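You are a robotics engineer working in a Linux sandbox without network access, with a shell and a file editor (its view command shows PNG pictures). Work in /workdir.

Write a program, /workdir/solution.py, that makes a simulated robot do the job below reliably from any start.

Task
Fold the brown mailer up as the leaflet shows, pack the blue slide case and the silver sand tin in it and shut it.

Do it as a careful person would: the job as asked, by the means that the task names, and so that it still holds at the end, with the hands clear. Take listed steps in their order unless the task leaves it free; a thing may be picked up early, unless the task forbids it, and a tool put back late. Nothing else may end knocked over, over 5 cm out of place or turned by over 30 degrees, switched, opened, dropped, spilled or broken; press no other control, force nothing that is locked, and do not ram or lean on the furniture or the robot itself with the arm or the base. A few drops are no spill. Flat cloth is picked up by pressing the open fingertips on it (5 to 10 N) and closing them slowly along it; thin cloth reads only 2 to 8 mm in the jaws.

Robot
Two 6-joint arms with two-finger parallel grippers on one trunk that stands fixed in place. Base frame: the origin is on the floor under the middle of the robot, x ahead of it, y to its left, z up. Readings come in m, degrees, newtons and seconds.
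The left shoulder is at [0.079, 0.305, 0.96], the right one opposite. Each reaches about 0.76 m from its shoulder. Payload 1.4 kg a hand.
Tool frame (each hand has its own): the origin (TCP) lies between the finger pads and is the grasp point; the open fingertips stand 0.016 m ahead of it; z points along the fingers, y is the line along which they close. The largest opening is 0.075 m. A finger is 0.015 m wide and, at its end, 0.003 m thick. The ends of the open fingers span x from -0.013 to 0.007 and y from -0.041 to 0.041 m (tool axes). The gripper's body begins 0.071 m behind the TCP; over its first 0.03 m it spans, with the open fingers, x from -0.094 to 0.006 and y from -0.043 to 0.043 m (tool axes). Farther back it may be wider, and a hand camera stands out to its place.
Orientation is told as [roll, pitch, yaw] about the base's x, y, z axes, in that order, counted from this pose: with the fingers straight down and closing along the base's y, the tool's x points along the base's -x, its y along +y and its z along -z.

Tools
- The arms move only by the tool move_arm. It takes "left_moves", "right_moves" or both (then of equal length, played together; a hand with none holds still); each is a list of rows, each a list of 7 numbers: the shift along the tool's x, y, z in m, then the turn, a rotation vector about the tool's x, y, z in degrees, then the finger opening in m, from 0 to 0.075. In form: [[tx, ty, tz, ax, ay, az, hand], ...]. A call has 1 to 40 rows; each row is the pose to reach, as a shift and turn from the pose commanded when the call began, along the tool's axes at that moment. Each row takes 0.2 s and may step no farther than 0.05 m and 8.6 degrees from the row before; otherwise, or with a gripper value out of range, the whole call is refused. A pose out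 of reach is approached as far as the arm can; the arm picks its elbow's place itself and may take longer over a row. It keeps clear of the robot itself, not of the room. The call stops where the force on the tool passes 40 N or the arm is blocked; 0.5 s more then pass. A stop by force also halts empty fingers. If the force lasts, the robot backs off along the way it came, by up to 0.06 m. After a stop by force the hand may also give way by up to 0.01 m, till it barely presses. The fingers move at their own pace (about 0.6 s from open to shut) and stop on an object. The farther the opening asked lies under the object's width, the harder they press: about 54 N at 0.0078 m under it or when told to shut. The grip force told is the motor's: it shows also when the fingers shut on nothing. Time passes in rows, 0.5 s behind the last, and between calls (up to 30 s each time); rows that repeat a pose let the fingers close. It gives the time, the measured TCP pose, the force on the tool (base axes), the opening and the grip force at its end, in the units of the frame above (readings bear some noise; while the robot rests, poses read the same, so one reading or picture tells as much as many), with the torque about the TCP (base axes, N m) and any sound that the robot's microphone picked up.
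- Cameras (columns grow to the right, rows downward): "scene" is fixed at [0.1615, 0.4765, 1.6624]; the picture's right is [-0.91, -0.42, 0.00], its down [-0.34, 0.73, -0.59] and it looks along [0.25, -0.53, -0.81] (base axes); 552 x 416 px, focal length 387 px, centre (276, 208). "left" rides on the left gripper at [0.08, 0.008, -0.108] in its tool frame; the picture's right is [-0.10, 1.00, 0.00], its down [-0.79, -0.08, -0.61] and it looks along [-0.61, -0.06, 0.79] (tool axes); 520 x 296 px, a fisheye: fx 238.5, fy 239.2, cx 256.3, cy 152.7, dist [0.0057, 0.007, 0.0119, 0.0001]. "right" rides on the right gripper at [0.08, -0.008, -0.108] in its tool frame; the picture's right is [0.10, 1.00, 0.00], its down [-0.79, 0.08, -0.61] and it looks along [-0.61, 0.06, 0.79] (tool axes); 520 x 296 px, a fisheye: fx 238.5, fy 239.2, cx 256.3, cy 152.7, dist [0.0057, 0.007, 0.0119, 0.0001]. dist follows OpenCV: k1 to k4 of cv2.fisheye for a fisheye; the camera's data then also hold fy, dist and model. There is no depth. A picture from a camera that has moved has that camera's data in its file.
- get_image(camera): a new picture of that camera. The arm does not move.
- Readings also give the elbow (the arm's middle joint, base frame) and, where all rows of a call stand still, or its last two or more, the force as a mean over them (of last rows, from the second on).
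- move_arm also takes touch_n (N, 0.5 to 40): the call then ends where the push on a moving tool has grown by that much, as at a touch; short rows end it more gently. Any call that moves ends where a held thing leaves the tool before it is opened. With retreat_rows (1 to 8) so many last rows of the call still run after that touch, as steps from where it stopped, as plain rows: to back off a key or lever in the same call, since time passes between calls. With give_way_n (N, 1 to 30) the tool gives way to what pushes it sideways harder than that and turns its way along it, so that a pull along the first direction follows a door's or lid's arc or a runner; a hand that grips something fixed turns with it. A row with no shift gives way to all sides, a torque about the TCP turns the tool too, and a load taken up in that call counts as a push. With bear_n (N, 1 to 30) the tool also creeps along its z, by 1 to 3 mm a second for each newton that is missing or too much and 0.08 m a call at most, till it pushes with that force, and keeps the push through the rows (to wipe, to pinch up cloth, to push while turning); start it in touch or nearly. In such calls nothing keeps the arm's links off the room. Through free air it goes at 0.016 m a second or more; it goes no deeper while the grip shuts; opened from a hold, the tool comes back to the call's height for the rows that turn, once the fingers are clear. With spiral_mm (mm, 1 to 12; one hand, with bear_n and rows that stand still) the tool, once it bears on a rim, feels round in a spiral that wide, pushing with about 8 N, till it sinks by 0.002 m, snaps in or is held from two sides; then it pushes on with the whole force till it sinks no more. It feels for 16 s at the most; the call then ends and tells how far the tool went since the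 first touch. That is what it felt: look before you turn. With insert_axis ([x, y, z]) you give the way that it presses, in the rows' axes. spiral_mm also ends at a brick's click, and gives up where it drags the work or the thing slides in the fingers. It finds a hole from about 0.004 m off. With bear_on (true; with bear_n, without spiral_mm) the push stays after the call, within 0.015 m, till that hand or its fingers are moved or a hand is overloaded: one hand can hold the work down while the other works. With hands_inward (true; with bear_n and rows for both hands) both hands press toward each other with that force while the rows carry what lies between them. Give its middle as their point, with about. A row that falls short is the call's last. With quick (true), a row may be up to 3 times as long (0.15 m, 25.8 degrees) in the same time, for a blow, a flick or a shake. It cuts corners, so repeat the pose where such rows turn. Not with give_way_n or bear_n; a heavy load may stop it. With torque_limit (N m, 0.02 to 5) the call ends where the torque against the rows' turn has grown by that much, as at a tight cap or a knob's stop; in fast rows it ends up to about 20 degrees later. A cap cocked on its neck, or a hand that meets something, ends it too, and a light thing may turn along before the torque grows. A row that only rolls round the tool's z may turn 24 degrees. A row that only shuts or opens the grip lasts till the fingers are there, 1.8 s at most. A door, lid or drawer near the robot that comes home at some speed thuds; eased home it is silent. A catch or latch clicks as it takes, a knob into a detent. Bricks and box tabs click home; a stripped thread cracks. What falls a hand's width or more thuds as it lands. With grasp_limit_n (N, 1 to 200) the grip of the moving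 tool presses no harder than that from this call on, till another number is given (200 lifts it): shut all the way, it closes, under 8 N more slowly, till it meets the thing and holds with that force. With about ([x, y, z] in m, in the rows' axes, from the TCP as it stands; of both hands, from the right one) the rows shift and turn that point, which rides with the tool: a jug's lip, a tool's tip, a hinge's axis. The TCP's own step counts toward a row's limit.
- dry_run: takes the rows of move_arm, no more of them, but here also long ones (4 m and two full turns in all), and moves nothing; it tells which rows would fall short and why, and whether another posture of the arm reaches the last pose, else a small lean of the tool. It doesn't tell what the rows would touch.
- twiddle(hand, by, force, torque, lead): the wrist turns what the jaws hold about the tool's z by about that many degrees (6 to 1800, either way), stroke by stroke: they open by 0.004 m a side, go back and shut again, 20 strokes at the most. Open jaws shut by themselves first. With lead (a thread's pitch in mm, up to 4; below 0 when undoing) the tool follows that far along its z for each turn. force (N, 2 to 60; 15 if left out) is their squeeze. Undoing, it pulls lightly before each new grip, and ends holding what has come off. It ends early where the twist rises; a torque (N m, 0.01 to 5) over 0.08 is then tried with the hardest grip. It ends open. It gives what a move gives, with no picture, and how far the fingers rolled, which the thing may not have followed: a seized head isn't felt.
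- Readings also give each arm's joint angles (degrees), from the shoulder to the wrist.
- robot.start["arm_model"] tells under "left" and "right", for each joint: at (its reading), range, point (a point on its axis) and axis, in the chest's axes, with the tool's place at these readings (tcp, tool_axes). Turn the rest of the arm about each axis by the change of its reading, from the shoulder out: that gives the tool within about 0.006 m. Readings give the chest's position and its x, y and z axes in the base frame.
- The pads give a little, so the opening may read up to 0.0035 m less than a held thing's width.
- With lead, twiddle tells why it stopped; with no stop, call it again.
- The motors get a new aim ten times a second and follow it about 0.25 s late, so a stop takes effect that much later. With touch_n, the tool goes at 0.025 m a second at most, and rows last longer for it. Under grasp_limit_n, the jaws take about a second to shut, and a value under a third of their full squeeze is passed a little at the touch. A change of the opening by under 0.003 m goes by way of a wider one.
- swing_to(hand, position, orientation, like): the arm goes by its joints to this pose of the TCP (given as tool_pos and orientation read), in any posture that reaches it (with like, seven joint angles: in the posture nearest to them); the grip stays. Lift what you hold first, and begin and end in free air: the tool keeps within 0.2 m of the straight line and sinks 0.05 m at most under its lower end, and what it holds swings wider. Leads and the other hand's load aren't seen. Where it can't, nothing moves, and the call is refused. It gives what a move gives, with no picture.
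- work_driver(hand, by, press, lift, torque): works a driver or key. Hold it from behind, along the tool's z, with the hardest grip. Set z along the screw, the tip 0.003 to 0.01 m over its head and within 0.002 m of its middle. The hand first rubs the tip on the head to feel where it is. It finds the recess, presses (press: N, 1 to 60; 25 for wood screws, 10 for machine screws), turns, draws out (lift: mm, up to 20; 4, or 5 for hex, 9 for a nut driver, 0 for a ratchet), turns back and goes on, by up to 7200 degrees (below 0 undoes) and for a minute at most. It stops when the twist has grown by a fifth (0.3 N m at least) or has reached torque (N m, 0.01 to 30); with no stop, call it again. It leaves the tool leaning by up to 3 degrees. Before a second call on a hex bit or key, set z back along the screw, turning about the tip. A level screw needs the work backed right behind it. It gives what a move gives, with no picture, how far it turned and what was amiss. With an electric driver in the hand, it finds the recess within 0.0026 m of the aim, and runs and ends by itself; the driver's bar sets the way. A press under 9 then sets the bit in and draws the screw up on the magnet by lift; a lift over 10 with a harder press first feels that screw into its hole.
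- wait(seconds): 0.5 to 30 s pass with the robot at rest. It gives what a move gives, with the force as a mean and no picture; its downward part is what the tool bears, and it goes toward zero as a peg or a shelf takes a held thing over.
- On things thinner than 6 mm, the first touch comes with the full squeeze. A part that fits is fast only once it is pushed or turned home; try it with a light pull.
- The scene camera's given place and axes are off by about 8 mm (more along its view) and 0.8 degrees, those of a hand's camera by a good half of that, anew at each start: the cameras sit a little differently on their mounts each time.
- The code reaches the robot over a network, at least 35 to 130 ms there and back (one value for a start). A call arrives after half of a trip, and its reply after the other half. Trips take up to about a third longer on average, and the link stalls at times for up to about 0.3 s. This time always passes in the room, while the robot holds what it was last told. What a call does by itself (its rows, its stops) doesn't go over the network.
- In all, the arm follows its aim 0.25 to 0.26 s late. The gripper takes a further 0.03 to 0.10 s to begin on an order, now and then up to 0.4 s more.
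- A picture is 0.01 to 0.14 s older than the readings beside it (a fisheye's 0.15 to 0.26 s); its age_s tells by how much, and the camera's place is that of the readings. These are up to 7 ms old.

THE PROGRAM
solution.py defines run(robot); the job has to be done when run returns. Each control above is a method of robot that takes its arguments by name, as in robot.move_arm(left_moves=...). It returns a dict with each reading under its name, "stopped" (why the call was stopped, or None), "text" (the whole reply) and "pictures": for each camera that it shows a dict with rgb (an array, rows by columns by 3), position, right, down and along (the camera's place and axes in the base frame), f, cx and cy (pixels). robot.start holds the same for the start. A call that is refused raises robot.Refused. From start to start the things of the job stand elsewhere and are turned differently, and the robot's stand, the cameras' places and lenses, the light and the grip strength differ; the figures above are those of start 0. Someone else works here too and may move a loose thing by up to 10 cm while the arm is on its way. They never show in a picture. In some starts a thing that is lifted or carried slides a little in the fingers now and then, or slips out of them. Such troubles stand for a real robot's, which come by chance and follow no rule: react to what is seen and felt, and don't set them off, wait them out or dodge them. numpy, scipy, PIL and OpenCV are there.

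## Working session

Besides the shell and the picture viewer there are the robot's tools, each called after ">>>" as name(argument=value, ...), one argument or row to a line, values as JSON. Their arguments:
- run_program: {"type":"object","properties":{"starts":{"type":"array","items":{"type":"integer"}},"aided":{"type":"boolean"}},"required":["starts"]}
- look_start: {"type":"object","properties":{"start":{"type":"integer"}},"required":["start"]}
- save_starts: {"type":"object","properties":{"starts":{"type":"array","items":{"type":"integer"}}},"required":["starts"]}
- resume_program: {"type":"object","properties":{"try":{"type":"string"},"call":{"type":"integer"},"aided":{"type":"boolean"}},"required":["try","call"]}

Start 0 reads:
time: 0.0
left_tool_pos: [0.3092, 0.3723, 0.9488]
left_orientation: [0.5, 0.1, 0.1]
left_force: [-0.1, 0.3, 0.9]
left_moment: [-0.02, 0.0, 0.01]
left_grip_width: 0.0751
left_grasp_force: 0.1
left_joint angles: [-13.6, 6.9, 0.0, 104.4, 68.7, 90.5, -13.5]
left_elbow: [0.1109, 0.3108, 1.2223]
right_tool_pos: [0.1813, -0.5313, 1.0257]
right_orientation: [-0.5, 0.2, -0.3]
right_force: [-1.3, 0.0, 0.6]
right_moment: [0.03, -0.01, 0.01]
right_grip_width: 0.0751
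right_grasp_force: 0.0
right_joint angles: [-54.2, 3.2, 0.0, 91.0, 85.6, 90.5, -53.9]
right_elbow: [0.0766, -0.3278, 1.2238]
chest position: [0.0, -0.0, 0.96]
chest axes: [[1.0, -0.0002, 0.0], [0.0002, 1.0, 0.0], [0.0, 0.0, 1.0]]
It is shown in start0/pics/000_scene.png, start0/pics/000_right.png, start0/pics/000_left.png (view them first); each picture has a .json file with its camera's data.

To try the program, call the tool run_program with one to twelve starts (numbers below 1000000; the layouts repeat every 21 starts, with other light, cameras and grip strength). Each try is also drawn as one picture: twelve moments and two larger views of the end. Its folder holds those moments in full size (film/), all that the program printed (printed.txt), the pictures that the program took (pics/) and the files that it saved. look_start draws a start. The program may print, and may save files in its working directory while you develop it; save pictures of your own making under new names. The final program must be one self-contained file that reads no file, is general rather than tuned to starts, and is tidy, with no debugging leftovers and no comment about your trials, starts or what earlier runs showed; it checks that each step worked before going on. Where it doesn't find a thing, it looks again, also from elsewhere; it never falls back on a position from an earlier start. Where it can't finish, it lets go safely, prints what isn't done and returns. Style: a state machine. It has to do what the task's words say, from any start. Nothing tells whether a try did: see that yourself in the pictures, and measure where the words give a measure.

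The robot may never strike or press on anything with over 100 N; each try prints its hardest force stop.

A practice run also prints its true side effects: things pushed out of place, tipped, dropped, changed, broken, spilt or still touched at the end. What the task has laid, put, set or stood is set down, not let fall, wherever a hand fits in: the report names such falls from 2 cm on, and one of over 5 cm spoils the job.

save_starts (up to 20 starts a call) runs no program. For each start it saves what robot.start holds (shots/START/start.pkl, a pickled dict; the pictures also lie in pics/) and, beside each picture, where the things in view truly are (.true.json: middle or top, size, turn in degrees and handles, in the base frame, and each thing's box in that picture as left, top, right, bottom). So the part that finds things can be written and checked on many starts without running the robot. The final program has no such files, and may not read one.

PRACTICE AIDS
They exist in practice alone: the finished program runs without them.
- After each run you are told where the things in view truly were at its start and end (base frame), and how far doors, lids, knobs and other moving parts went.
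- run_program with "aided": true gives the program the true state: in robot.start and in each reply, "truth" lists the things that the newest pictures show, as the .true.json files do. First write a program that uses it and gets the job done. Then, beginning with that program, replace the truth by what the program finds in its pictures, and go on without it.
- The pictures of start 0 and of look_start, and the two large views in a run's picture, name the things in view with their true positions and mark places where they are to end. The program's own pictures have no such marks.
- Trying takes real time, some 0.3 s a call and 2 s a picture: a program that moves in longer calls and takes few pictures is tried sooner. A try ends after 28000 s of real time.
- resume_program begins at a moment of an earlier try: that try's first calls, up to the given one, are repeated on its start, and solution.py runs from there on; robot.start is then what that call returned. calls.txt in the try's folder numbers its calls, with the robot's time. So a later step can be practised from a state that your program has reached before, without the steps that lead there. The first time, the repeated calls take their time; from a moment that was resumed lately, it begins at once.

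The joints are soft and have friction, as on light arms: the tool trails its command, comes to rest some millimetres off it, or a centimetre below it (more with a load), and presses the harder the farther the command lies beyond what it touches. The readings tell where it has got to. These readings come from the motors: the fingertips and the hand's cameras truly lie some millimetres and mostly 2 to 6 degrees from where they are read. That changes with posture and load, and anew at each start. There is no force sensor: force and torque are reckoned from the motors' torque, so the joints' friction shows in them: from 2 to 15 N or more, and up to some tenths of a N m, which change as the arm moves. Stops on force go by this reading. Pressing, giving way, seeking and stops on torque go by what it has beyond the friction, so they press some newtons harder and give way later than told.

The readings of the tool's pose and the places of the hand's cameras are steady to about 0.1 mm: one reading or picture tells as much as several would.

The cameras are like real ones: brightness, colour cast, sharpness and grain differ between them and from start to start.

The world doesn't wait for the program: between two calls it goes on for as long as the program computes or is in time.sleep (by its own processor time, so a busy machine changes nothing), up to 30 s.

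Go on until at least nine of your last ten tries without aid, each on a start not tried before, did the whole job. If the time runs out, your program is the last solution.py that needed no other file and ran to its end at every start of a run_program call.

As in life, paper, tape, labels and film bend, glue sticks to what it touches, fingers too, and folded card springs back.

```bash
cd /workdir; ls -laR . | head -50; cat start0/pics/*.json; nproc; free -g
```

```text
.:
total 16
drwxr-xr-x  4 agent agent 4096 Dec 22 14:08 .
drwxr-xr-x 22 root  root  4096 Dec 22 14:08 ..
drwxr-xr-x  2 agent agent 4096 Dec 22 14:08 pics
drwxr-xr-x  3 agent agent 4096 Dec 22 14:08 start0

./pics:
total 8
drwxr-xr-x 2 agent agent 4096 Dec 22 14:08 .
drwxr-xr-x 4 agent agent 4096 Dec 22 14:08 ..

./start0:
total 12
drwxr-xr-x 3 agent agent 4096 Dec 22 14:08 .
drwxr-xr-x 4 agent agent 4096 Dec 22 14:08 ..
drwxr-xr-x 2 agent agent 4096 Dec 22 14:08 pics

./start0/pics:
total 688
drwxr-xr-x 2 agent agent   4096 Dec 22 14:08 .
drwxr-xr-x 3 agent agent   4096 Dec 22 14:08 ..
-rw-r--r-- 1 agent agent    272 Jan  1  1970 000_left.json
-rw-r--r-- 1 agent agent 188004 Jan  1  1970 000_left.png
-rw-r--r-- 1 agent agent    272 Jan  1  1970 000_right.json
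-rw-r--r-- 1 agent agent 188545 Jan  1  1970 000_right.png
-rw-r--r-- 1 agent agent    198 Jan  1  1970 000_scene.json
-rw-r--r-- 1 agent agent 299800 Jan  1  1970 000_scene.png
{"position": [0.2295, 0.3785, 1.056], "right": [0.0968, 0.9952, 0.0079], "down": [0.7884, -0.0814, 0.6099], "along": [0.6076, -0.0528, -0.7925], "f": 238.5, "cx": 256.3, "cy": 152.7, "fy": 239.2, "dist": [0.0057, 0.007, 0.0119, 0.0001], "model": "fisheye", "age_s": 0.174}{"position": [0.1015, -0.5382, 1.134], "right": [-0.092, 0.9957, -0.0088], "down": [0.7895, 0.0783, 0.6088], "along": [0.6068, 0.0491, -0.7933], "f": 238.5, "cx": 256.3, "cy": 152.7, "fy": 239.2, "dist": [0.0057, 0.007, 0.0119, 0.0001], "model": "fisheye", "age_s": 0.191}{"position": [0.1615, 0.4765, 1.6624], "right": [-0.9063, -0.4226, 0.0], "down": [-0.3423, 0.734, -0.5866], "along": [0.2479, -0.5317, -0.8099], "f": 386.9, "cx": 276.0, "cy": 208.0, "age_s": 0.024}2
               total        used        free      shared  buff/cache   available
Mem:               3           0           3           0           0           3
Swap:              0           0           0
```

View /workdir/start0/pics/000_scene.png

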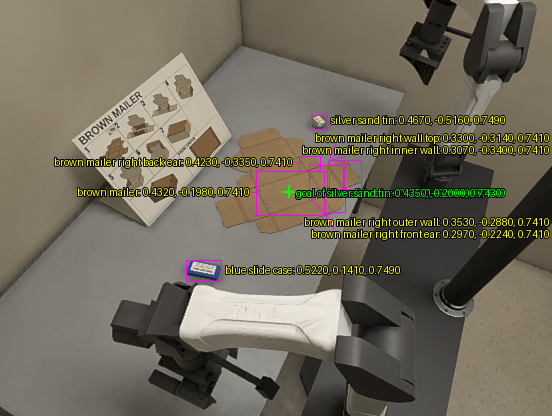

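View /workdir/start0/pics/000_left.png

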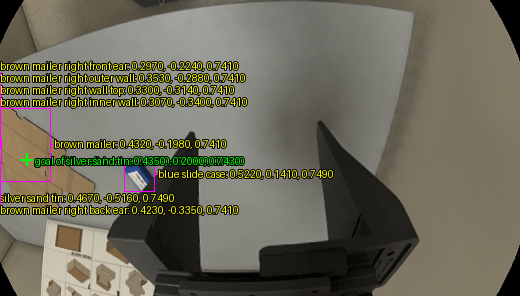

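View /workdir/start0/pics/000_right.png

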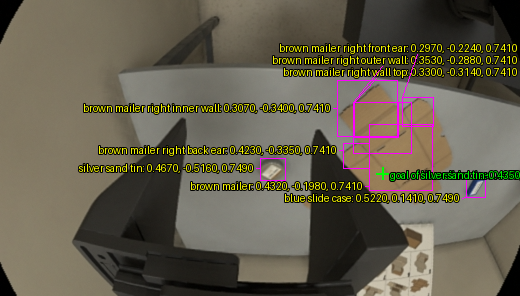

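>>> save_starts(
  starts=[0,1,2,3,4,5,6,7,8,9,10,11,12,13,14,15,16,17,18,19],
)

```text
shots/0: start.pkl, pics/000_scene.true.json, pics/000_right.true.json, pics/000_left.true.json
shots/1: start.pkl, pics/000_scene.true.json, pics/000_right.true.json, pics/000_left.true.json
shots/2: start.pkl, pics/000_scene.true.json, pics/000_right.true.json, pics/000_left.true.json
shots/3: start.pkl, pics/000_scene.true.json, pics/000_right.true.json, pics/000_left.true.json
shots/4: start.pkl, pics/000_scene.true.json, pics/000_right.true.json, pics/000_left.true.json
shots/5: start.pkl, pics/000_scene.true.json, pics/000_right.true.json, pics/000_left.true.json
shots/6: start.pkl, pics/000_scene.true.json, pics/000_right.true.json, pics/000_left.true.json
shots/7: start.pkl, pics/000_scene.true.json, pics/000_right.true.json, pics/000_left.true.json
shots/8: start.pkl, pics/000_scene.true.json, pics/000_right.true.json, pics/000_left.true.json
shots/9: start.pkl, pics/000_scene.true.json, pics/000_right.true.json, pics/000_left.true.json
shots/10: start.pkl, pics/000_scene.true.json, pics/000_right.true.json, pics/000_left.true.json
shots/11: start.pkl, pics/000_scene.true.json, pics/000_right.true.json, pics/000_left.true.json
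shots/12: start.pkl, pics/000_scene.true.json, pics/000_right.true.json, pics/000_left.true.json
shots/13: start.pkl, pics/000_scene.true.json, pics/000_right.true.json, pics/000_left.true.json
shots/14: start.pkl, pics/000_scene.true.json, pics/000_right.true.json, pics/000_left.true.json
shots/15: start.pkl, pics/000_scene.true.json, pics/000_right.true.json, pics/000_left.true.json
shots/16: start.pkl, pics/000_scene.true.json, pics/000_right.true.json, pics/000_left.true.json
shots/17: start.pkl, pics/000_scene.true.json, pics/000_right.true.json, pics/000_left.true.json
shots/18: start.pkl, pics/000_scene.true.json, pics/000_right.true.json, pics/000_left.true.json
shots/19: start.pkl, pics/000_scene.true.json, pics/000_right.true.json, pics/000_left.true.json
```

>>> look_start(
  start=1,
)

```text
time: 0.0
left_tool_pos: [0.2996, 0.1478, 1.025]
left_orientation: [0.1, 0.0, -0.2]
left_force: [0.0, -0.1, -0.6]
left_moment: [-0.05, 0.02, 0.0]
left_grip_width: 0.075
left_grasp_force: 0.0
left_joint angles: [28.3, 11.9, 0.0, 81.1, 87.1, 90.1, 28.1]
left_elbow: [0.1261, 0.2655, 1.2175]
right_tool_pos: [0.2682, -0.0541, 0.9992]
right_orientation: [0.1, -0.1, 0.0]
right_force: [-1.0, -0.3, 0.0]
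right_moment: [-0.01, -0.04, 0.0]
right_grip_width: 0.0749
right_grasp_force: 0.1
right_joint angles: [44.3, 17.9, 0.0, 79.4, 82.6, 90.0, 44.3]
right_elbow: [0.1311, -0.2314, 1.2119]
chest position: [-0.0001, -0.0002, 0.96]
chest axes: [[1.0, -0.0002, 0.0], [0.0002, 1.0, 0.0], [0.0, 0.0, 1.0]]
pictures: runs/002_start1/pics/000_scene.png, runs/002_start1/pics/000_right.png, runs/002_start1/pics/000_left.png
```

```bash
cd /workdir; ls -R runs shots/0; cat shots/0/pics/000_scene.true.json; echo; python3 -c "
import pickle
d=pickle.load(open('shots/0/start.pkl','rb'))
for k,v in d.items():
    if k=='pictures':
        for c,p in v.items(): print(c,{kk:(vv.shape if hasattr(vv,'shape') and kk=='rgb' else vv) for kk,vv in p.items()})
    else: print(k,':',v)
"; python3 -V; pip list 2>/dev/null
```

```text
runs:
002_start1

runs/002_start1:
pics

runs/002_start1/pics:
000_left.json
000_left.png
000_right.json
000_right.png
000_scene.json
000_scene.png

shots/0:
pics
start.pkl

shots/0/pics:
000_left.json
000_left.png
000_left.true.json
000_right.json
000_right.png
000_right.true.json
000_scene.json
000_scene.png
000_scene.true.json
{"time_s": 0.0, "things": [{"name": "brown mailer", "centre": [0.432, -0.198, 0.741], "size": [0.176, 0.108, 0.003], "yaw": -131.0, "tilt": 0, "foot_top_z": [0.74, 0.743], "box": [256, 171, 324, 215]}, {"name": "blue slide case", "centre": [0.522, 0.141, 0.749], "size": [0.081, 0.037, 0.019], "yaw": 14.0, "tilt": 0, "foot_top_z": [0.74, 0.759], "box": [186, 260, 221, 281]}, {"name": "brown mailer inside", "top": [0.435, -0.2, 0.743], "size": [0.132, 0.081], "yaw": -131.0}, {"name": "silver sand tin", "centre": [0.467, -0.516, 0.749], "size": [0.054, 0.054, 0.018], "yaw": -34.0, "tilt": 0, "foot_top_z": [0.74, 0.758], "box": [311, 115, 327, 129]},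 {"name": "brown mailer right inner wall", "centre": [0.307, -0.34, 0.741], "handles": [[0.292, -0.358, 0.741]], "moves": "turns", "axis": [-0.75, 0.66, 0.0], "pivot": [0.328, -0.317, 0.741], "now": 0.0, "shut_open": [90.0, 0.0], "box": [329, 160, 361, 189]}, {"name": "brown mailer right wall top", "centre": [0.33, -0.314, 0.741], "moves": "turns", "axis": [-0.75, 0.66, 0.0], "pivot": [0.332, -0.312, 0.741], "now": 0.0, "shut_open": [90.0, 0.0], "box": [327, 165, 344, 189]}, {"name": "brown mailer right outer wall", "centre": [0.353, -0.288, 0.741], "moves": "turns", "axis": [-0.75, 0.66, 0.0], "pivot": [0.374, -0.264, 0.741], "now": -0.0, "shut_open": [90.0, 0.0], "box": [309, 165, 343, 196]}, {"name": "brown mailer right back ear", "centre": [0.423, -0.335, 0.741], "handles": [[0.409, -0.346, 0.741]], "moves": "turns", "axis": [-0.75, 0.66, 0.0], "pivot": [0.441, -0.318, 0.741], "now": 0.0, "shut_open": [90.0, 0.0], "box": [299, 156, 320, 171]}, {"name": "brown mailer right front ear", "centre": [0.297, -0.224, 0.741], "handles": [[0.288, -0.24, 0.741]], "moves": "turns", "axis": [-0.75, 0.66, 0.0], "pivot": [0.311, -0.205, 0.741], "now": -0.0, "shut_open": [90.0, 0.0], "box": [324, 193, 345, 212]}]}
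stopped : None
text : time: 0.0
left_tool_pos: [0.3092, 0.3723, 0.9488]
left_orientation: [0.5, 0.1, 0.1]
left_force: [-0.1, 0.3, 0.9]
left_moment: [-0.02, 0.0, 0.01]
left_grip_width: 0.0751
left_grasp_force: 0.1
left_joint angles: [-13.6, 6.9, 0.0, 104.4, 68.7, 90.5, -13.5]
left_elbow: [0.1109, 0.3108, 1.2223]
right_tool_pos: [0.1813, -0.5313, 1.0257]
right_orientation: [-0.5, 0.2, -0.3]
right_force: [-1.3, 0.0, 0.6]
right_moment: [0.03, -0.01, 0.01]
right_grip_width: 0.0751
right_grasp_force: 0.0
right_joint angles: [-54.2, 3.2, 0.0, 91.0, 85.6, 90.5, -53.9]
right_elbow: [0.0766, -0.3278, 1.2238]
chest position: [0.0, -0.0, 0.96]
chest axes: [[1.0, -0.0002, 0.0], [0.0002, 1.0, 0.0], [0.0, 0.0, 1.0]]
time : 0.0
left_tool_pos : [0.3092, 0.3723, 0.9488]
left_orientation : [0.5, 0.1, 0.1]
left_force : [-0.1, 0.3, 0.9]
left_moment : [-0.02, 0.0, 0.01]
left_grip_width : 0.0751
left_grasp_force : 0.1
left_joint angles : [-13.6, 6.9, 0.0, 104.4, 68.7, 90.5, -13.5]
left_elbow : [0.1109, 0.3108, 1.2223]
right_tool_pos : [0.1813, -0.5313, 1.0257]
right_orientation : [-0.5, 0.2, -0.3]
right_force : [-1.3, 0.0, 0.6]
right_moment : [0.03, -0.01, 0.01]
right_grip_width : 0.0751
right_grasp_force : 0.0
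right_joint angles : [-54.2, 3.2, 0.0, 91.0, 85.6, 90.5, -53.9]
right_elbow : [0.0766, -0.3278, 1.2238]
chest position : [0.0, -0.0, 0.96]
chest axes : [[1.0, -0.0002, 0.0], [0.0002, 1.0, 0.0], [0.0, 0.0, 1.0]]
scene {'position': array([0.1615, 0.4765, 1.6624]), 'right': array([-0.9063, -0.4226,  0.    ]), 'down': array([-0.3423,  0.734 , -0.5866]), 'along': array([ 0.2479, -0.5317, -0.8099]), 'f': 386.9, 'cx': 276.0, 'cy': 208.0, 'age_s': 0.024, 'rgb': (416, 552, 3)}
right {'position': array([ 0.1015, -0.5382,  1.134 ]), 'right': array([-0.092 ,  0.9957, -0.0088]), 'down': array([0.7895, 0.0783, 0.6088]), 'along': array([ 0.6068,  0.0491, -0.7933]), 'f': 238.5, 'cx': 256.3, 'cy': 152.7, 'fy': 239.2, 'dist': array([0.0057, 0.007 , 0.0119, 0.0001]), 'model': 'fisheye', 'age_s': 0.191, 'rgb': (296, 520, 3)}
left {'position': array([0.2295, 0.3785, 1.056 ]), 'right': array([0.0968, 0.9952, 0.0079]), 'down': array([ 0.7884, -0.0814,  0.6099]), 'along': array([ 0.6076, -0.0528, -0.7925]), 'f': 238.5, 'cx': 256.3, 'cy': 152.7, 'fy': 239.2, 'dist': array([0.0057, 0.007 , 0.0119, 0.0001]), 'model': 'fisheye', 'age_s': 0.174, 'rgb': (296, 520, 3)}
arm_model : {'left': {'at': [-13.61, 6.95, 0.0, 104.37, 68.7, 90.51, -13.51], 'range': [[-148.0, 173.0], [-88.0, 118.0], [0.0, 0.0], [2.0, 175.0], [-88.0, 88.0], [2.0, 178.0], [-118.0, 118.0]], 'point': [[0.06, 0.3, -0.0409], [0.0794, 0.3047, 0.0], [0.0794, 0.3047, 0.0], [0.1105, 0.3122, 0.2621], [0.3535, 0.371, 0.2289], [0.3919, 0.3803, 0.1549], [0.3534, 0.3713, 0.1196]], 'axis': [[0.0, 0.0, -1.0], [-0.2353, 0.9719, 0.0], [0.0, 0.0, 0.0], [-0.2353, 0.9719, 0.0], [-0.2353, 0.9719, 0.0], [0.9719, 0.2353, -0.0004], [0.0025, -0.0085, 1.0]], 'slides': [False, False, False, False, False, False, False], 'tcp': [0.3091, 0.3724, -0.0113], 'tool_axes':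 [[-1.0, -0.0017, 0.0025], [-0.0016, 1.0, 0.0085], [-0.0025, 0.0085, -1.0]]}, 'right': {'at': [-54.19, 3.16, 0.0, 90.97, 85.6, 90.45, -53.91], 'range': [[-148.0, 173.0], [-88.0, 118.0], [0.0, 0.0], [2.0, 175.0], [-88.0, 88.0], [2.0, 178.0], [-118.0, 118.0]], 'point': [[0.06, -0.3, -0.0409], [0.0717, -0.3162, 0.0], [0.0717, -0.3162, 0.0], [0.0802, -0.328, 0.2636], [0.2257, -0.5296, 0.3058], [0.2491, -0.562, 0.232], [0.2258, -0.5303, 0.1965]], 'axis': [[0.0, 0.0, 1.0], [0.8109, 0.5852, 0.0], [0.0, 0.0, 0.0], [0.8109, 0.5852, 0.0], [0.8109, 0.5852, 0.0], [-0.5852, 0.8109, -0.0048], [-0.0036, -0.0085, -1.0]], 'slides': [False, False, False, False, False, False, False], 'tcp': [0.1813, -0.5312, 0.0657], 'tool_axes': [[-1.0, 0.0048, 0.0036], [0.0048, 1.0, -0.0086], [-0.0036, -0.0085, -1.0]]}}
Python 3.13.15
```

```bash
cd /workdir; python3 -c "
import json
for s in range(20):
    names={}
    for c in ['scene','left','right']:
        d=json.load(open(f'shots/{s}/pics/000_{c}.true.json'))
        for t in d['things']: names[t['name']]=t
    print(s)
    for n,t in names.items():
        if 'size' in t: print('   ',n,t.get('centre',t.get('top')),t['size'],t['yaw'])
    print('   ',[n.replace('brown mailer ','') for n,t in names.items() if 'size' not in t])
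"
python3 -c "
from PIL import Image
ims=[Image.open(f'/workdir/shots/{s}/pics/000_scene.png') for s in range(20)]
for k in range(2):
    W=Image.new('RGB',(552*3,416*3))
    for i in range(9):
        W.paste(ims[k*9+i],((i%3)*552,(i//3)*416))
    W.save(f'/workdir/pics/sheet{k}.png')
"; python3 -c "import numpy,scipy,cv2,PIL;print(numpy.__version__,scipy.__version__,cv2.__version__,PIL.__version__)"; python3 -c "import matplotlib" ; python3 -c "import mujoco"; which gcc g++
```

```text
0
    brown mailer [0.432, -0.198, 0.741] [0.176, 0.108, 0.003] -131.0
    blue slide case [0.522, 0.141, 0.749] [0.081, 0.037, 0.019] 14.0
    brown mailer inside [0.435, -0.2, 0.743] [0.132, 0.081] -131.0
    silver sand tin [0.467, -0.516, 0.749] [0.054, 0.054, 0.018] -34.0
    ['right inner wall', 'right wall top', 'right outer wall', 'right back ear', 'right front ear']
1
    brown mailer [0.365, 0.031, 0.741] [0.176, 0.108, 0.003] 136.0
    blue slide case [0.492, 0.424, 0.749] [0.081, 0.037, 0.019] 76.0
    brown mailer inside [0.362, 0.028, 0.743] [0.132, 0.081] 136.0
    silver sand tin [0.287, -0.224, 0.749] [0.054, 0.054, 0.018] -34.0
    ['lid', 'back wall', 'right lid wing', 'right back ear', 'left lid wing', 'tuck flap', 'left back ear', 'right outer wall', 'right wall top', 'right front ear', 'right inner wall', 'left outer wall']
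2
    brown mailer [0.392, -0.035, 0.741] [0.176, 0.108, 0.003] -120.0
    blue slide case [0.324, 0.267, 0.749] [0.081, 0.037, 0.019] 93.0
    brown mailer inside [0.396, -0.037, 0.743] [0.132, 0.081] -120.0
    silver sand tin [0.563, -0.414, 0.749] [0.054, 0.054, 0.018] -33.0
    ['front wall', 'left front ear', 'right front ear', 'left outer wall', 'left wall top', 'left inner wall', 'right outer wall', 'right wall top', 'back wall', 'left back ear', 'right inner wall', 'right back ear']
3
    brown mailer [0.31, -0.11, 0.741] [0.176, 0.108, 0.003] -145.0
    blue slide case [0.287, 0.149, 0.749] [0.081, 0.037, 0.019] 76.0
    brown mailer inside [0.312, -0.114, 0.743] [0.132, 0.081] -145.0
    silver sand tin [0.27, -0.341, 0.749] [0.054, 0.054, 0.018] -35.0
    ['front wall', 'left front ear', 'right front ear', 'left outer wall', 'left wall top', 'right outer wall', 'right back ear', 'left inner wall', 'right lid wing', 'back wall', 'left back ear', 'right wall top']
4
    brown mailer [0.443, -0.036, 0.741] [0.176, 0.108, 0.003] -56.0
    blue slide case [0.455, 0.247, 0.749] [0.081, 0.037, 0.019] -36.0
    brown mailer inside [0.446, -0.034, 0.743] [0.132, 0.081] -56.0
    silver sand tin [0.408, -0.438, 0.749] [0.054, 0.054, 0.018] 136.0
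    ['right front ear', 'front wall', 'right outer wall', 'right wall top', 'left front ear', 'right inner wall', 'right back ear', 'left outer wall', 'back wall', 'left wall top', 'left back ear', 'left inner wall']
5
    brown mailer [0.413, -0.179, 0.741] [0.176, 0.108, 0.003] -22.0
    blue slide case [0.596, 0.204, 0.749] [0.081, 0.037, 0.019] -36.0
    brown mailer inside [0.415, -0.175, 0.743] [0.132, 0.081] -22.0
    silver sand tin [0.311, -0.363, 0.749] [0.054, 0.054, 0.018] -120.0
    ['left front ear', 'front wall', 'left outer wall', 'left wall top', 'left inner wall', 'right front ear', 'left back ear', 'back wall', 'right outer wall', 'right wall top', 'right back ear', 'left lid wing']
6
    brown mailer [0.461, 0.053, 0.741] [0.176, 0.108, 0.003] 172.0
    blue slide case [0.496, 0.336, 0.749] [0.081, 0.037, 0.019] 46.0
    brown mailer inside [0.46, 0.049, 0.743] [0.132, 0.081] 172.0
    silver sand tin [0.424, -0.367, 0.749] [0.054, 0.054, 0.018] -23.0
    ['right lid wing', 'right back ear', 'lid', 'tuck flap', 'back wall', 'right outer wall', 'right wall top', 'right inner wall', 'left lid wing', 'left back ear', 'right front ear', 'front wall']
7
    brown mailer [0.545, 0.044, 0.741] [0.176, 0.108, 0.003] 104.0
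    blue slide case [0.374, 0.221, 0.749] [0.081, 0.037, 0.019] -115.0
    brown mailer inside [0.541, 0.043, 0.743] [0.132, 0.081] 104.0
    silver sand tin [0.523, -0.263, 0.749] [0.054, 0.054, 0.018] 55.0
    ['right inner wall']
8
    brown mailer [0.459, 0.057, 0.741] [0.176, 0.108, 0.003] -83.0
    blue slide case [0.689, 0.284, 0.749] [0.081, 0.037, 0.019] 109.0
    brown mailer inside [0.463, 0.058, 0.743] [0.132, 0.081] -83.0
    silver sand tin [0.735, -0.081, 0.749] [0.054, 0.054, 0.018] 153.0
    ['right inner wall', 'left inner wall', 'right front ear', 'right wall top', 'left wall top']
9
    brown mailer [0.444, -0.044, 0.741] [0.176, 0.108, 0.003] 66.0
    blue slide case [0.322, 0.365, 0.749] [0.081, 0.037, 0.019] -61.0
    brown mailer inside [0.44, -0.042, 0.743] [0.132, 0.081] 66.0
    silver sand tin [0.454, -0.308, 0.749] [0.054, 0.054, 0.018] -150.0
    ['right lid wing', 'lid', 'right back ear', 'tuck flap', 'back wall', 'right outer wall', 'right wall top', 'left lid wing', 'right inner wall', 'left back ear', 'right front ear', 'left outer wall']
10
    brown mailer [0.354, -0.154, 0.741] [0.176, 0.108, 0.003] -75.0
    blue slide case [0.545, 0.114, 0.749] [0.081, 0.037, 0.019] -104.0
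    brown mailer inside [0.358, -0.153, 0.743] [0.132, 0.081] -75.0
    silver sand tin [0.569, -0.321, 0.749] [0.054, 0.054, 0.018] -105.0
    ['right front ear', 'front wall', 'right outer wall', 'right wall top', 'right inner wall', 'right back ear', 'left front ear', 'back wall', 'left outer wall', 'left wall top', 'right lid wing', 'left back ear']
11
    brown mailer [0.429, -0.02, 0.741] [0.176, 0.108, 0.003] 38.0
    blue slide case [0.523, 0.198, 0.749] [0.081, 0.037, 0.019] 64.0
    brown mailer inside [0.426, -0.017, 0.743] [0.132, 0.081] 38.0
    silver sand tin [0.467, -0.368, 0.749] [0.054, 0.054, 0.018] -49.0
    ['tuck flap', 'right lid wing', 'left inner wall', 'left front ear', 'lid', 'left wall top', 'left outer wall']
12
    brown mailer [0.379, 0.081, 0.741] [0.176, 0.108, 0.003] 147.0
    blue slide case [0.349, 0.341, 0.749] [0.081, 0.037, 0.019] -100.0
    brown mailer inside [0.377, 0.078, 0.743] [0.132, 0.081] 147.0
    silver sand tin [0.364, -0.244, 0.749] [0.054, 0.054, 0.018] -71.0
    ['right front ear', 'left lid wing', 'lid', 'tuck flap', 'right outer wall', 'right wall top', 'front wall', 'back wall', 'left back ear', 'right inner wall', 'right lid wing', 'right back ear']
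13
    brown mailer [0.376, -0.113, 0.741] [0.176, 0.108, 0.003] -78.0
    blue slide case [0.445, 0.155, 0.749] [0.081, 0.037, 0.019] -163.0
    brown mailer inside [0.38, -0.112, 0.743] [0.132, 0.081] -78.0
    silver sand tin [0.474, -0.366, 0.749] [0.054, 0.054, 0.018] 21.0
    ['right inner wall', 'left inner wall', 'right front ear', 'right wall top', 'right outer wall', 'left wall top']
14
    brown mailer [0.417, -0.004, 0.741] [0.176, 0.108, 0.003] -84.0
    blue slide case [0.497, 0.274, 0.749] [0.081, 0.037, 0.019] 174.0
    brown mailer inside [0.421, -0.004, 0.743] [0.132, 0.081] -84.0
    silver sand tin [0.624, -0.222, 0.749] [0.054, 0.054, 0.018] -44.0
    ['right inner wall', 'left inner wall', 'right wall top', 'left wall top', 'right front ear']
15
    brown mailer [0.476, -0.042, 0.741] [0.176, 0.108, 0.003] -110.0
    blue slide case [0.642, 0.194, 0.749] [0.081, 0.037, 0.019] -19.0
    brown mailer inside [0.48, -0.043, 0.743] [0.132, 0.081] -110.0
    silver sand tin [0.537, -0.364, 0.749] [0.054, 0.054, 0.018] -145.0
    ['right inner wall', 'right wall top']
16
    brown mailer [0.475, 0.058, 0.741] [0.176, 0.108, 0.003] 19.0
    blue slide case [0.45, 0.419, 0.749] [0.081, 0.037, 0.019] -145.0
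    brown mailer inside [0.474, 0.062, 0.743] [0.132, 0.081] 19.0
    silver sand tin [0.429, -0.179, 0.749] [0.054, 0.054, 0.018] -52.0
    ['left inner wall', 'left wall top', 'left outer wall', 'left lid wing', 'lid', 'left front ear', 'left back ear', 'tuck flap', 'back wall', 'right lid wing', 'right back ear', 'front wall']
17
    brown mailer [0.326, -0.114, 0.741] [0.176, 0.108, 0.003] -89.0
    blue slide case [0.473, 0.083, 0.749] [0.081, 0.037, 0.019] -24.0
    brown mailer inside [0.33, -0.114, 0.743] [0.132, 0.081] -89.0
    silver sand tin [0.276, -0.43, 0.749] [0.054, 0.054, 0.018] 175.0
    ['right wall top', 'right inner wall', 'right front ear', 'right outer wall', 'right back ear', 'front wall', 'back wall', 'right lid wing', 'left inner wall', 'left front ear', 'lid', 'left outer wall']
18
    brown mailer [0.365, -0.127, 0.741] [0.176, 0.108, 0.003] -127.0
    blue slide case [0.459, 0.169, 0.749] [0.081, 0.037, 0.019] -173.0
    brown mailer inside [0.369, -0.129, 0.743] [0.132, 0.081] -127.0
    silver sand tin [0.38, -0.357, 0.749] [0.054, 0.054, 0.018] -48.0
    ['right outer wall', 'right back ear', 'right wall top', 'right inner wall', 'right front ear', 'back wall', 'right lid wing', 'front wall', 'lid', 'left back ear', 'left outer wall', 'left front ear']
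19
    brown mailer [0.312, 0.047, 0.741] [0.176, 0.108, 0.003] -58.0
    blue slide case [0.512, 0.353, 0.749] [0.081, 0.037, 0.019] 113.0
    brown mailer inside [0.315, 0.049, 0.743] [0.132, 0.081] -58.0
    silver sand tin [0.43, -0.261, 0.749] [0.054, 0.054, 0.018] 84.0
    ['right front ear', 'right outer wall', 'right wall top', 'right inner wall', 'front wall', 'right back ear', 'back wall', 'right lid wing', 'left front ear', 'left outer wall', 'lid', 'left back ear']
2.3.5 1.16.1 4.12.0 12.3.0Traceback (most recent call last):
  File "<string>", line 1, in <module>
    import matplotlib
ModuleNotFoundError: No module named 'matplotlib'
which: no gcc in (/usr/local/sbin:/usr/local/bin:/usr/sbin:/usr/bin:/sbin:/bin)
which: no g++ in (/usr/local/sbin:/usr/local/bin:/usr/sbin:/usr/bin:/sbin:/bin)
```

View /workdir/pics/sheet0.png

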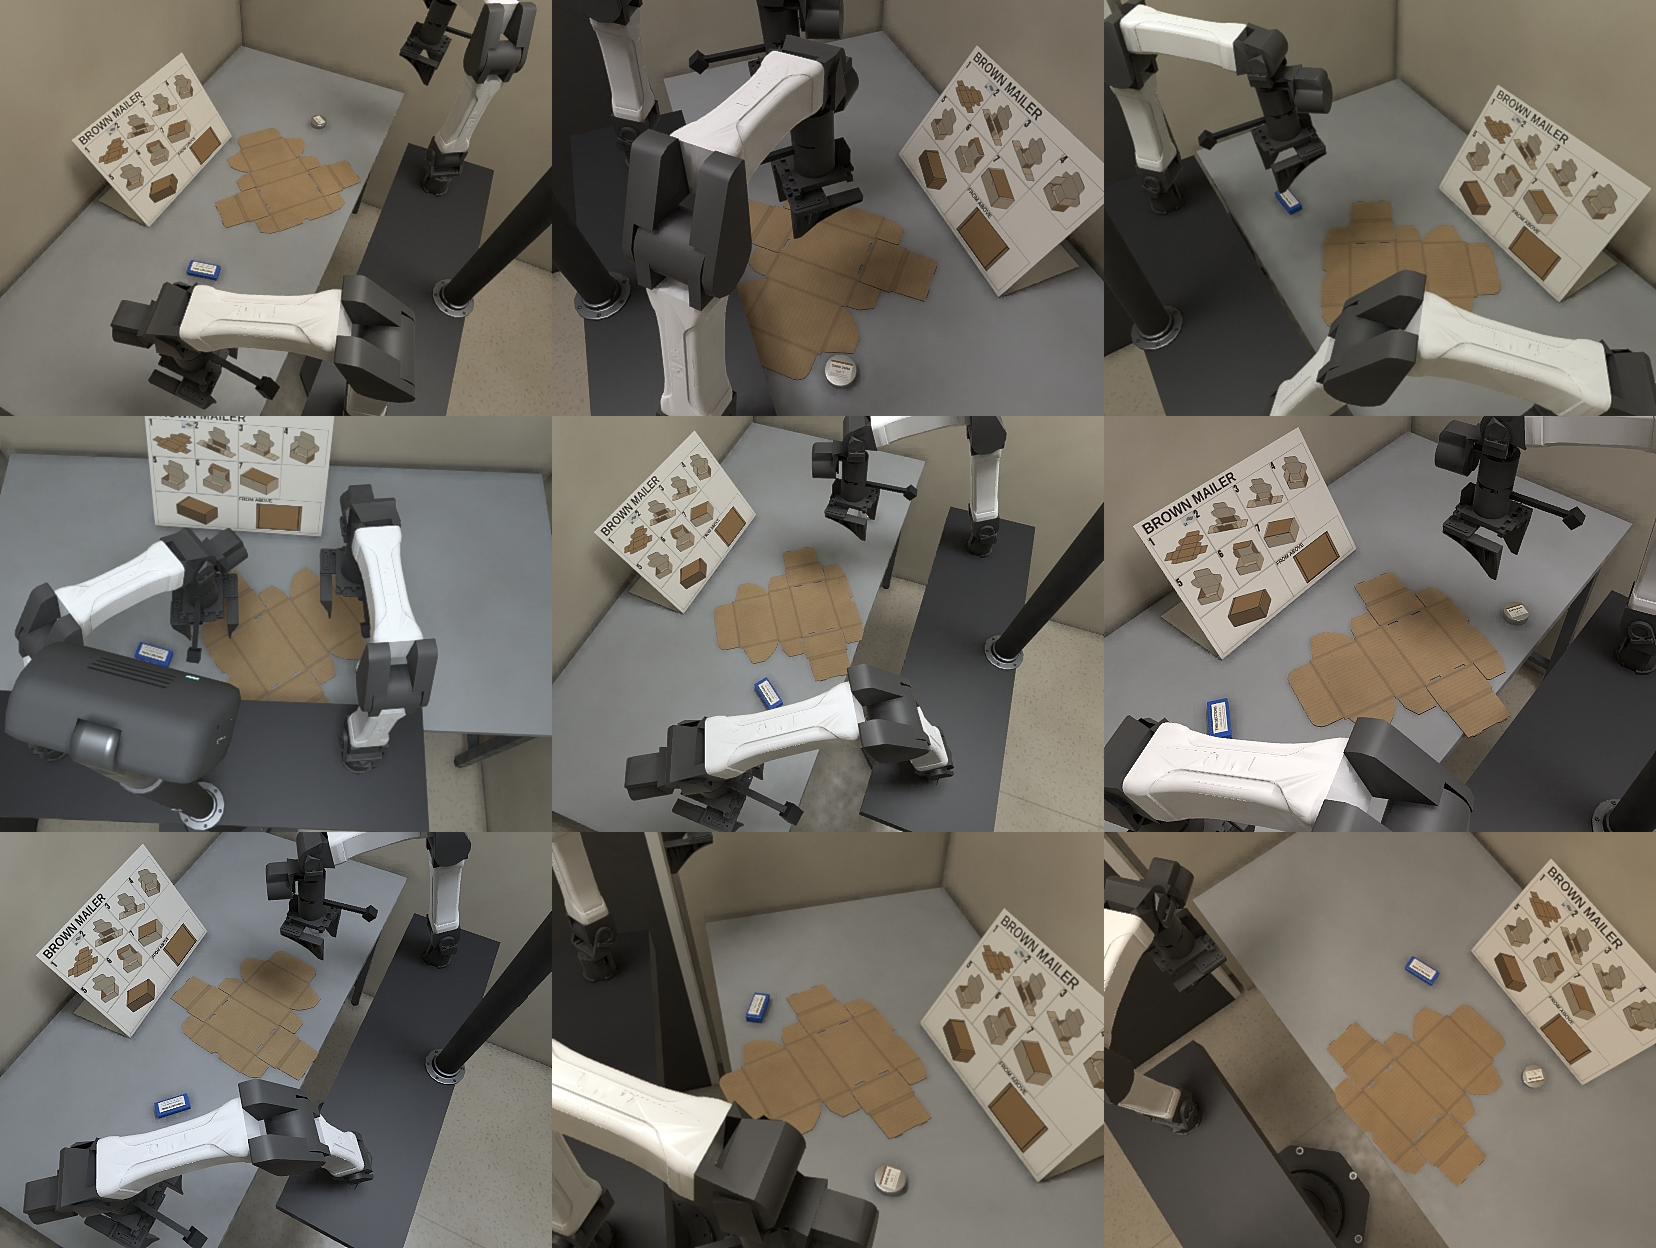

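View /workdir/pics/sheet1.png

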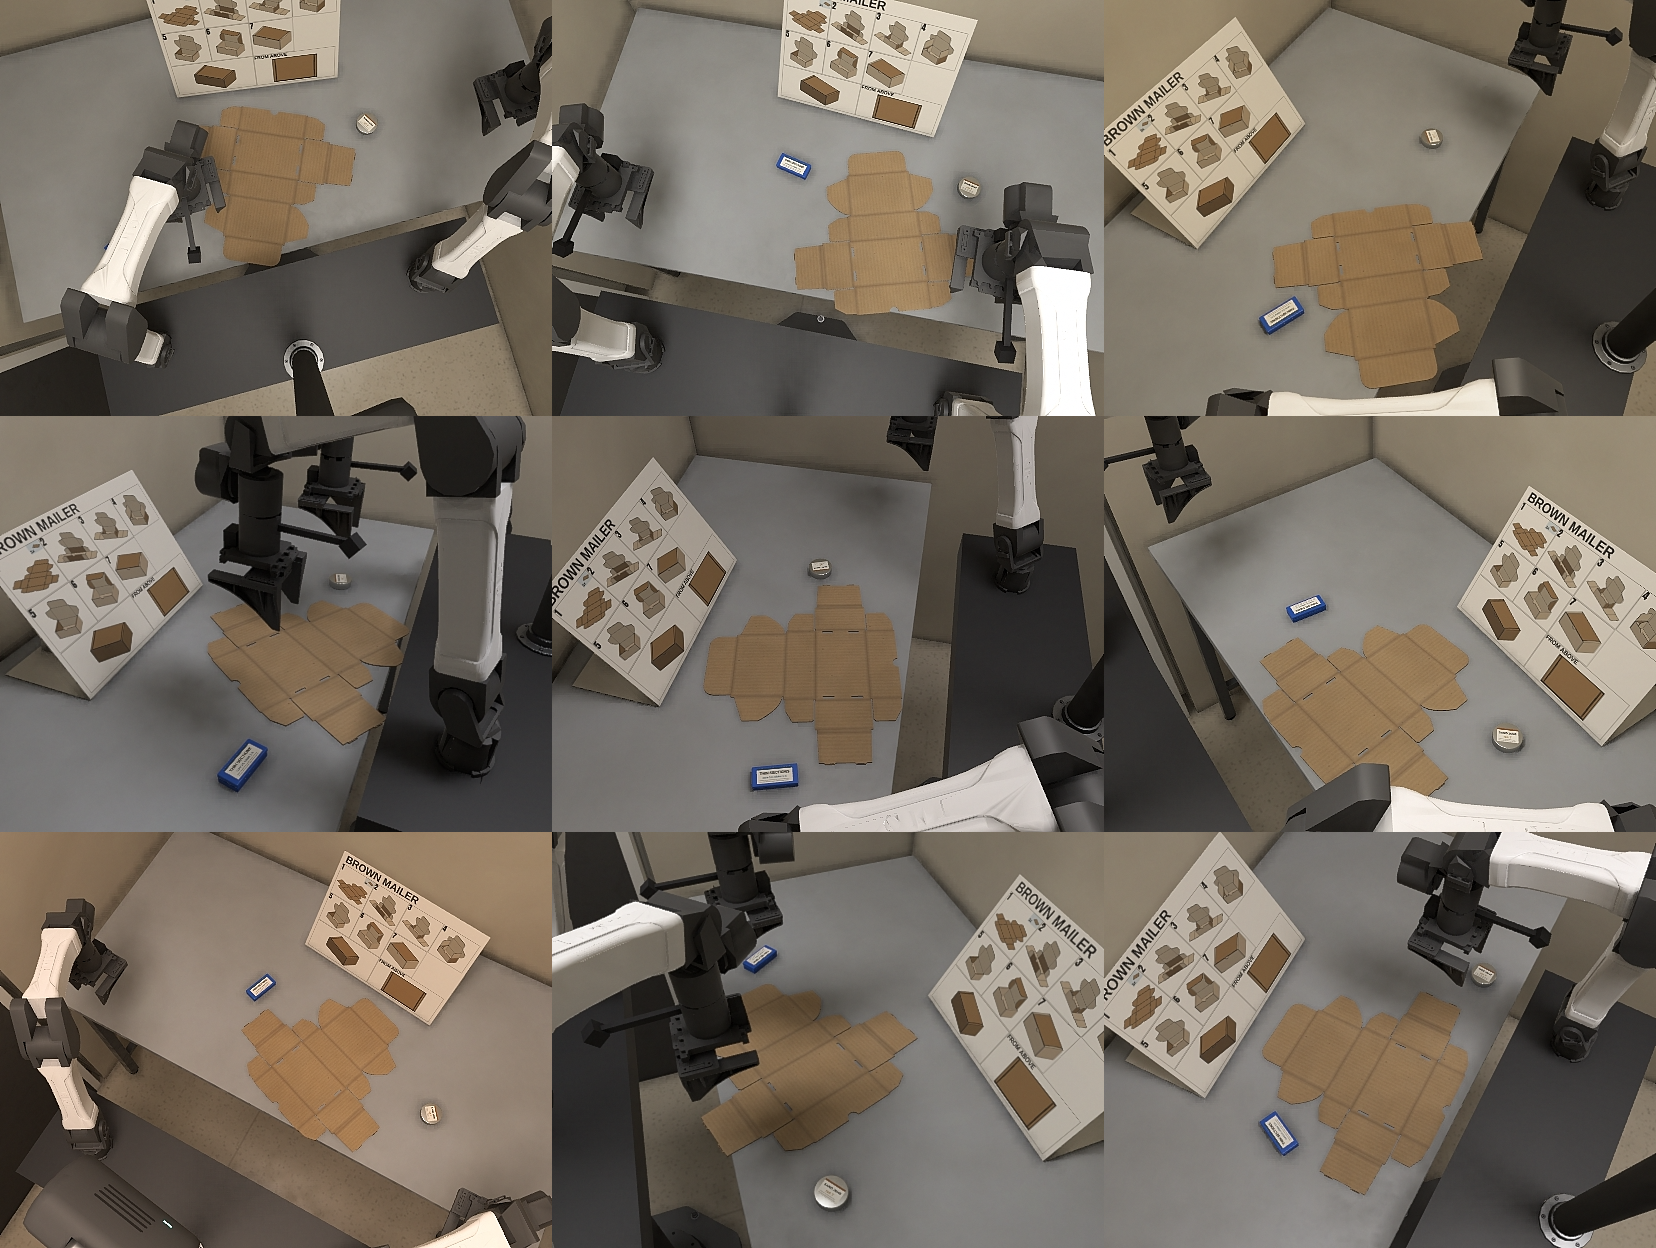

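```bash
cd /workdir; python3 -c "
from PIL import Image
a=Image.open('shots/1/pics/000_scene.png').crop((330,30,552,310)).resize((888,1120),Image.LANCZOS)
a.save('pics/leaf1.png')
"
```

```text
(no output)
```

View /workdir/pics/leaf1.png

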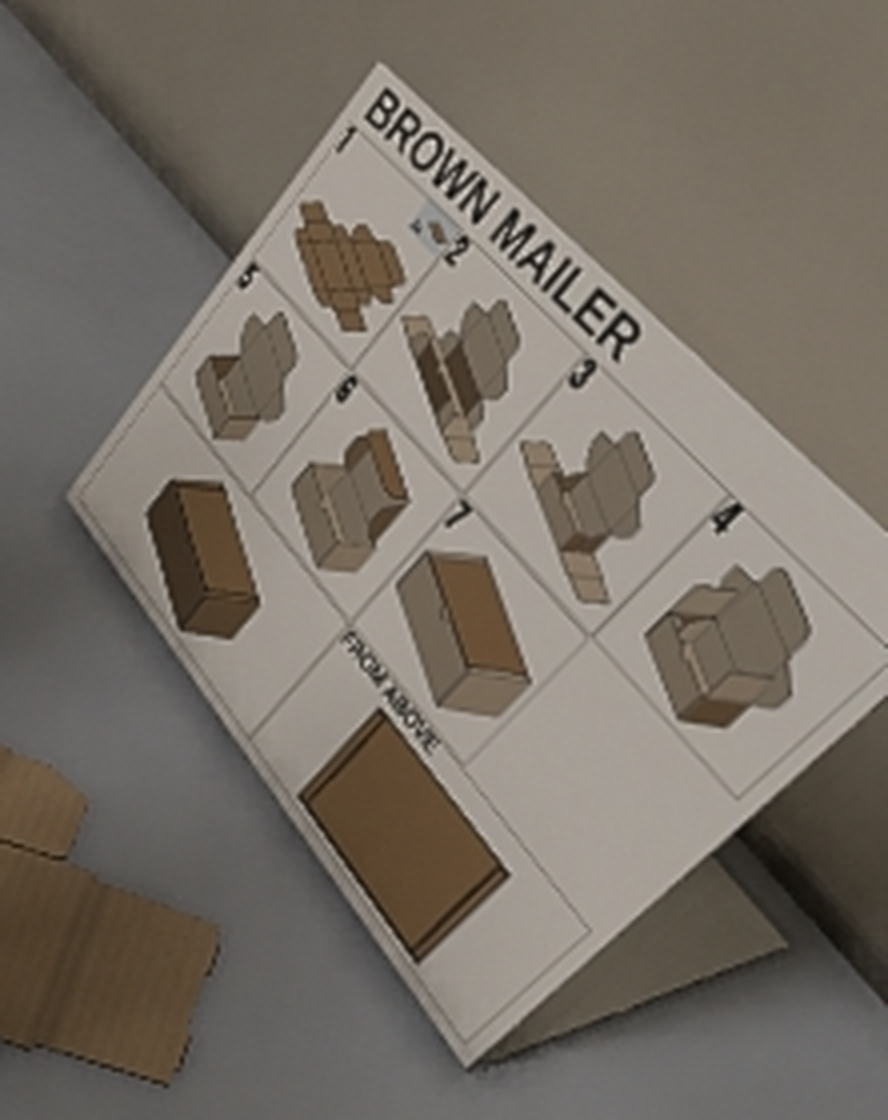

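```bash
mkdir -p /workdir/dev && cd /workdir/dev && cat > lib0.py <<'E'
import numpy as np, cv2, pickle, json
from scipy.spatial.transform import Rotation as Rot, Slerp
np.set_printoptions(precision=4, suppress=True, linewidth=160)
R0 = np.diag([-1.0, 1.0, -1.0])
def rpy(r, p, y):
    return Rot.from_euler('xyz', [r, p, y], degrees=True).as_matrix() @ R0
def to_rpy(R):
    return Rot.from_matrix(R @ R0).as_euler('xyz', degrees=True)
def rotv(axis, deg):
    a = np.asarray(axis, float)
    return Rot.from_rotvec(a / np.linalg.norm(a) * np.radians(deg)).as_matrix()
def frame(z, x=None, y=None):
    z = np.asarray(z, float); z = z / np.linalg.norm(z)
    if x is not None:
        x = np.asarray(x, float); x = x - z * (x @ z); x /= np.linalg.norm(x); y = np.cross(z, x)
    else:
        y = np.asarray(y, float); y = y - z * (y @ z); y /= np.linalg.norm(y); x = np.cross(y, z)
    return np.column_stack([x, y, z])
class Bot:
    def __init__(s, robot):
        s.r = robot; s.last = robot.start; s.cmd = {}; s.grip = {}
        for h in ('left', 'right'):
            s.cmd[h] = s.pose(h); s.grip[h] = min(0.075, max(0.0, s.last[h + '_grip_width']))
        s.n = 0
    def pose(s, h):
        return np.array(s.last[h + '_tool_pos']), rpy(*s.last[h + '_orientation'])
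    def interp(s, h, way, step, dstep):
        out = []; p0, Ra = s.cmd[h]; g0 = s.grip[h]
        for w in way:
            p = p0 if w[0] is None else np.asarray(w[0], float)
            R = Ra if len(w) < 2 or w[1] is None else w[1]
            g = g0 if len(w) < 3 or w[2] is None else w[2]
            rv = Rot.from_matrix(Ra.T @ R).as_rotvec()
            n = max(1, int(np.ceil(max(np.linalg.norm(p - p0) / step, np.degrees(np.linalg.norm(rv)) / dstep) - 1e-6)))
            for i in range(1, n + 1):
                out.append((p0 + (p - p0) * i / n, Ra @ Rot.from_rotvec(rv * i / n).as_matrix(), g))
            p0, Ra, g0 = p, R, g
        return out
    def go(s, left=None, right=None, step=0.04, dstep=8.0, hold=0, **kw):
        seq = {h: s.interp(h, w, step, dstep) for h, w in (('left', left), ('right', right)) if w is not None}
        n = max(len(v) for v in seq.values()) + hold
        for v in seq.values():
            v += [v[-1]] * (n - len(v))
        for i in range(0, n, 40):
            args = {}
            for h, v in seq.items():
                p0, Ra = s.cmd[h]
                args[h + '_moves'] = [[*map(float, Ra.T @ (p - p0)), *map(float, np.degrees(Rot.from_matrix(Ra.T @ R).as_rotvec())), float(g)] for p, R, g in v[i:i + 40]]
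            s.last = s.r.move_arm(**args, **kw); s.n += 1
            for h, v in seq.items():
                p, R, g = v[i:i + 40][-1]; s.cmd[h] = (p, R); s.grip[h] = g
            if s.last['stopped']:
                print('STOPPED', s.last['stopped'])
                for h in seq: s.cmd[h] = s.pose(h)
                break
        return s.last
    def show(s, tag='', hands=('left', 'right')):
        for h in hands:
            p, R = s.pose(h)
            print(tag, h[0], 'pos', p, 'rpy', s.last[h + '_orientation'], 'err', np.round((p - s.cmd[h][0]) * 1000, 1), np.round(np.degrees(Rot.from_matrix(R @ s.cmd[h][1].T).as_rotvec()), 1), 'F', s.last[h + '_force'], 'w', s.last[h + '_grip_width'])
    def pic(s, cam):
        r = s.r.get_image(camera=cam); s.n += 1; s.lastpic = r
        return r['pictures'][cam]
E
cat > e1.py <<'E'
def run(robot):
    b = Bot(robot)
    print(robot.start.get('truth'))
    b.show('start')
    r = b.go(left=[([0.30, 0.40, 1.05], rpy(0, 0, 0))], right=[([0.45, -0.1, 1.0], rpy(0, 0, 0))])
    print(r['text']); print(r.keys()); print(list(r['pictures'].keys()))
    b.show('a')
    b.pic('right'); print(b.lastpic['text']); print(b.lastpic.keys())
    for p, R in [([0.55, -0.05, 1.0], rpy(0, -30, 0)), ([0.62, -0.05, 0.97], rpy(0, -35, 0)), ([0.62, -0.12, 0.97], rpy(0, -35, 0)),([0.40, -0.02, 0.93], rpy(0, 20, 0)), ([0.36, -0.15, 0.86], rpy(0, 25, 0))]:
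        b.go(right=[(p, R)], hold=2); b.show('b', ['right']); b.pic('right')
    b.pic('scene')
E
cat lib0.py e1.py > ../solution.py
```

```text
(no output)
```

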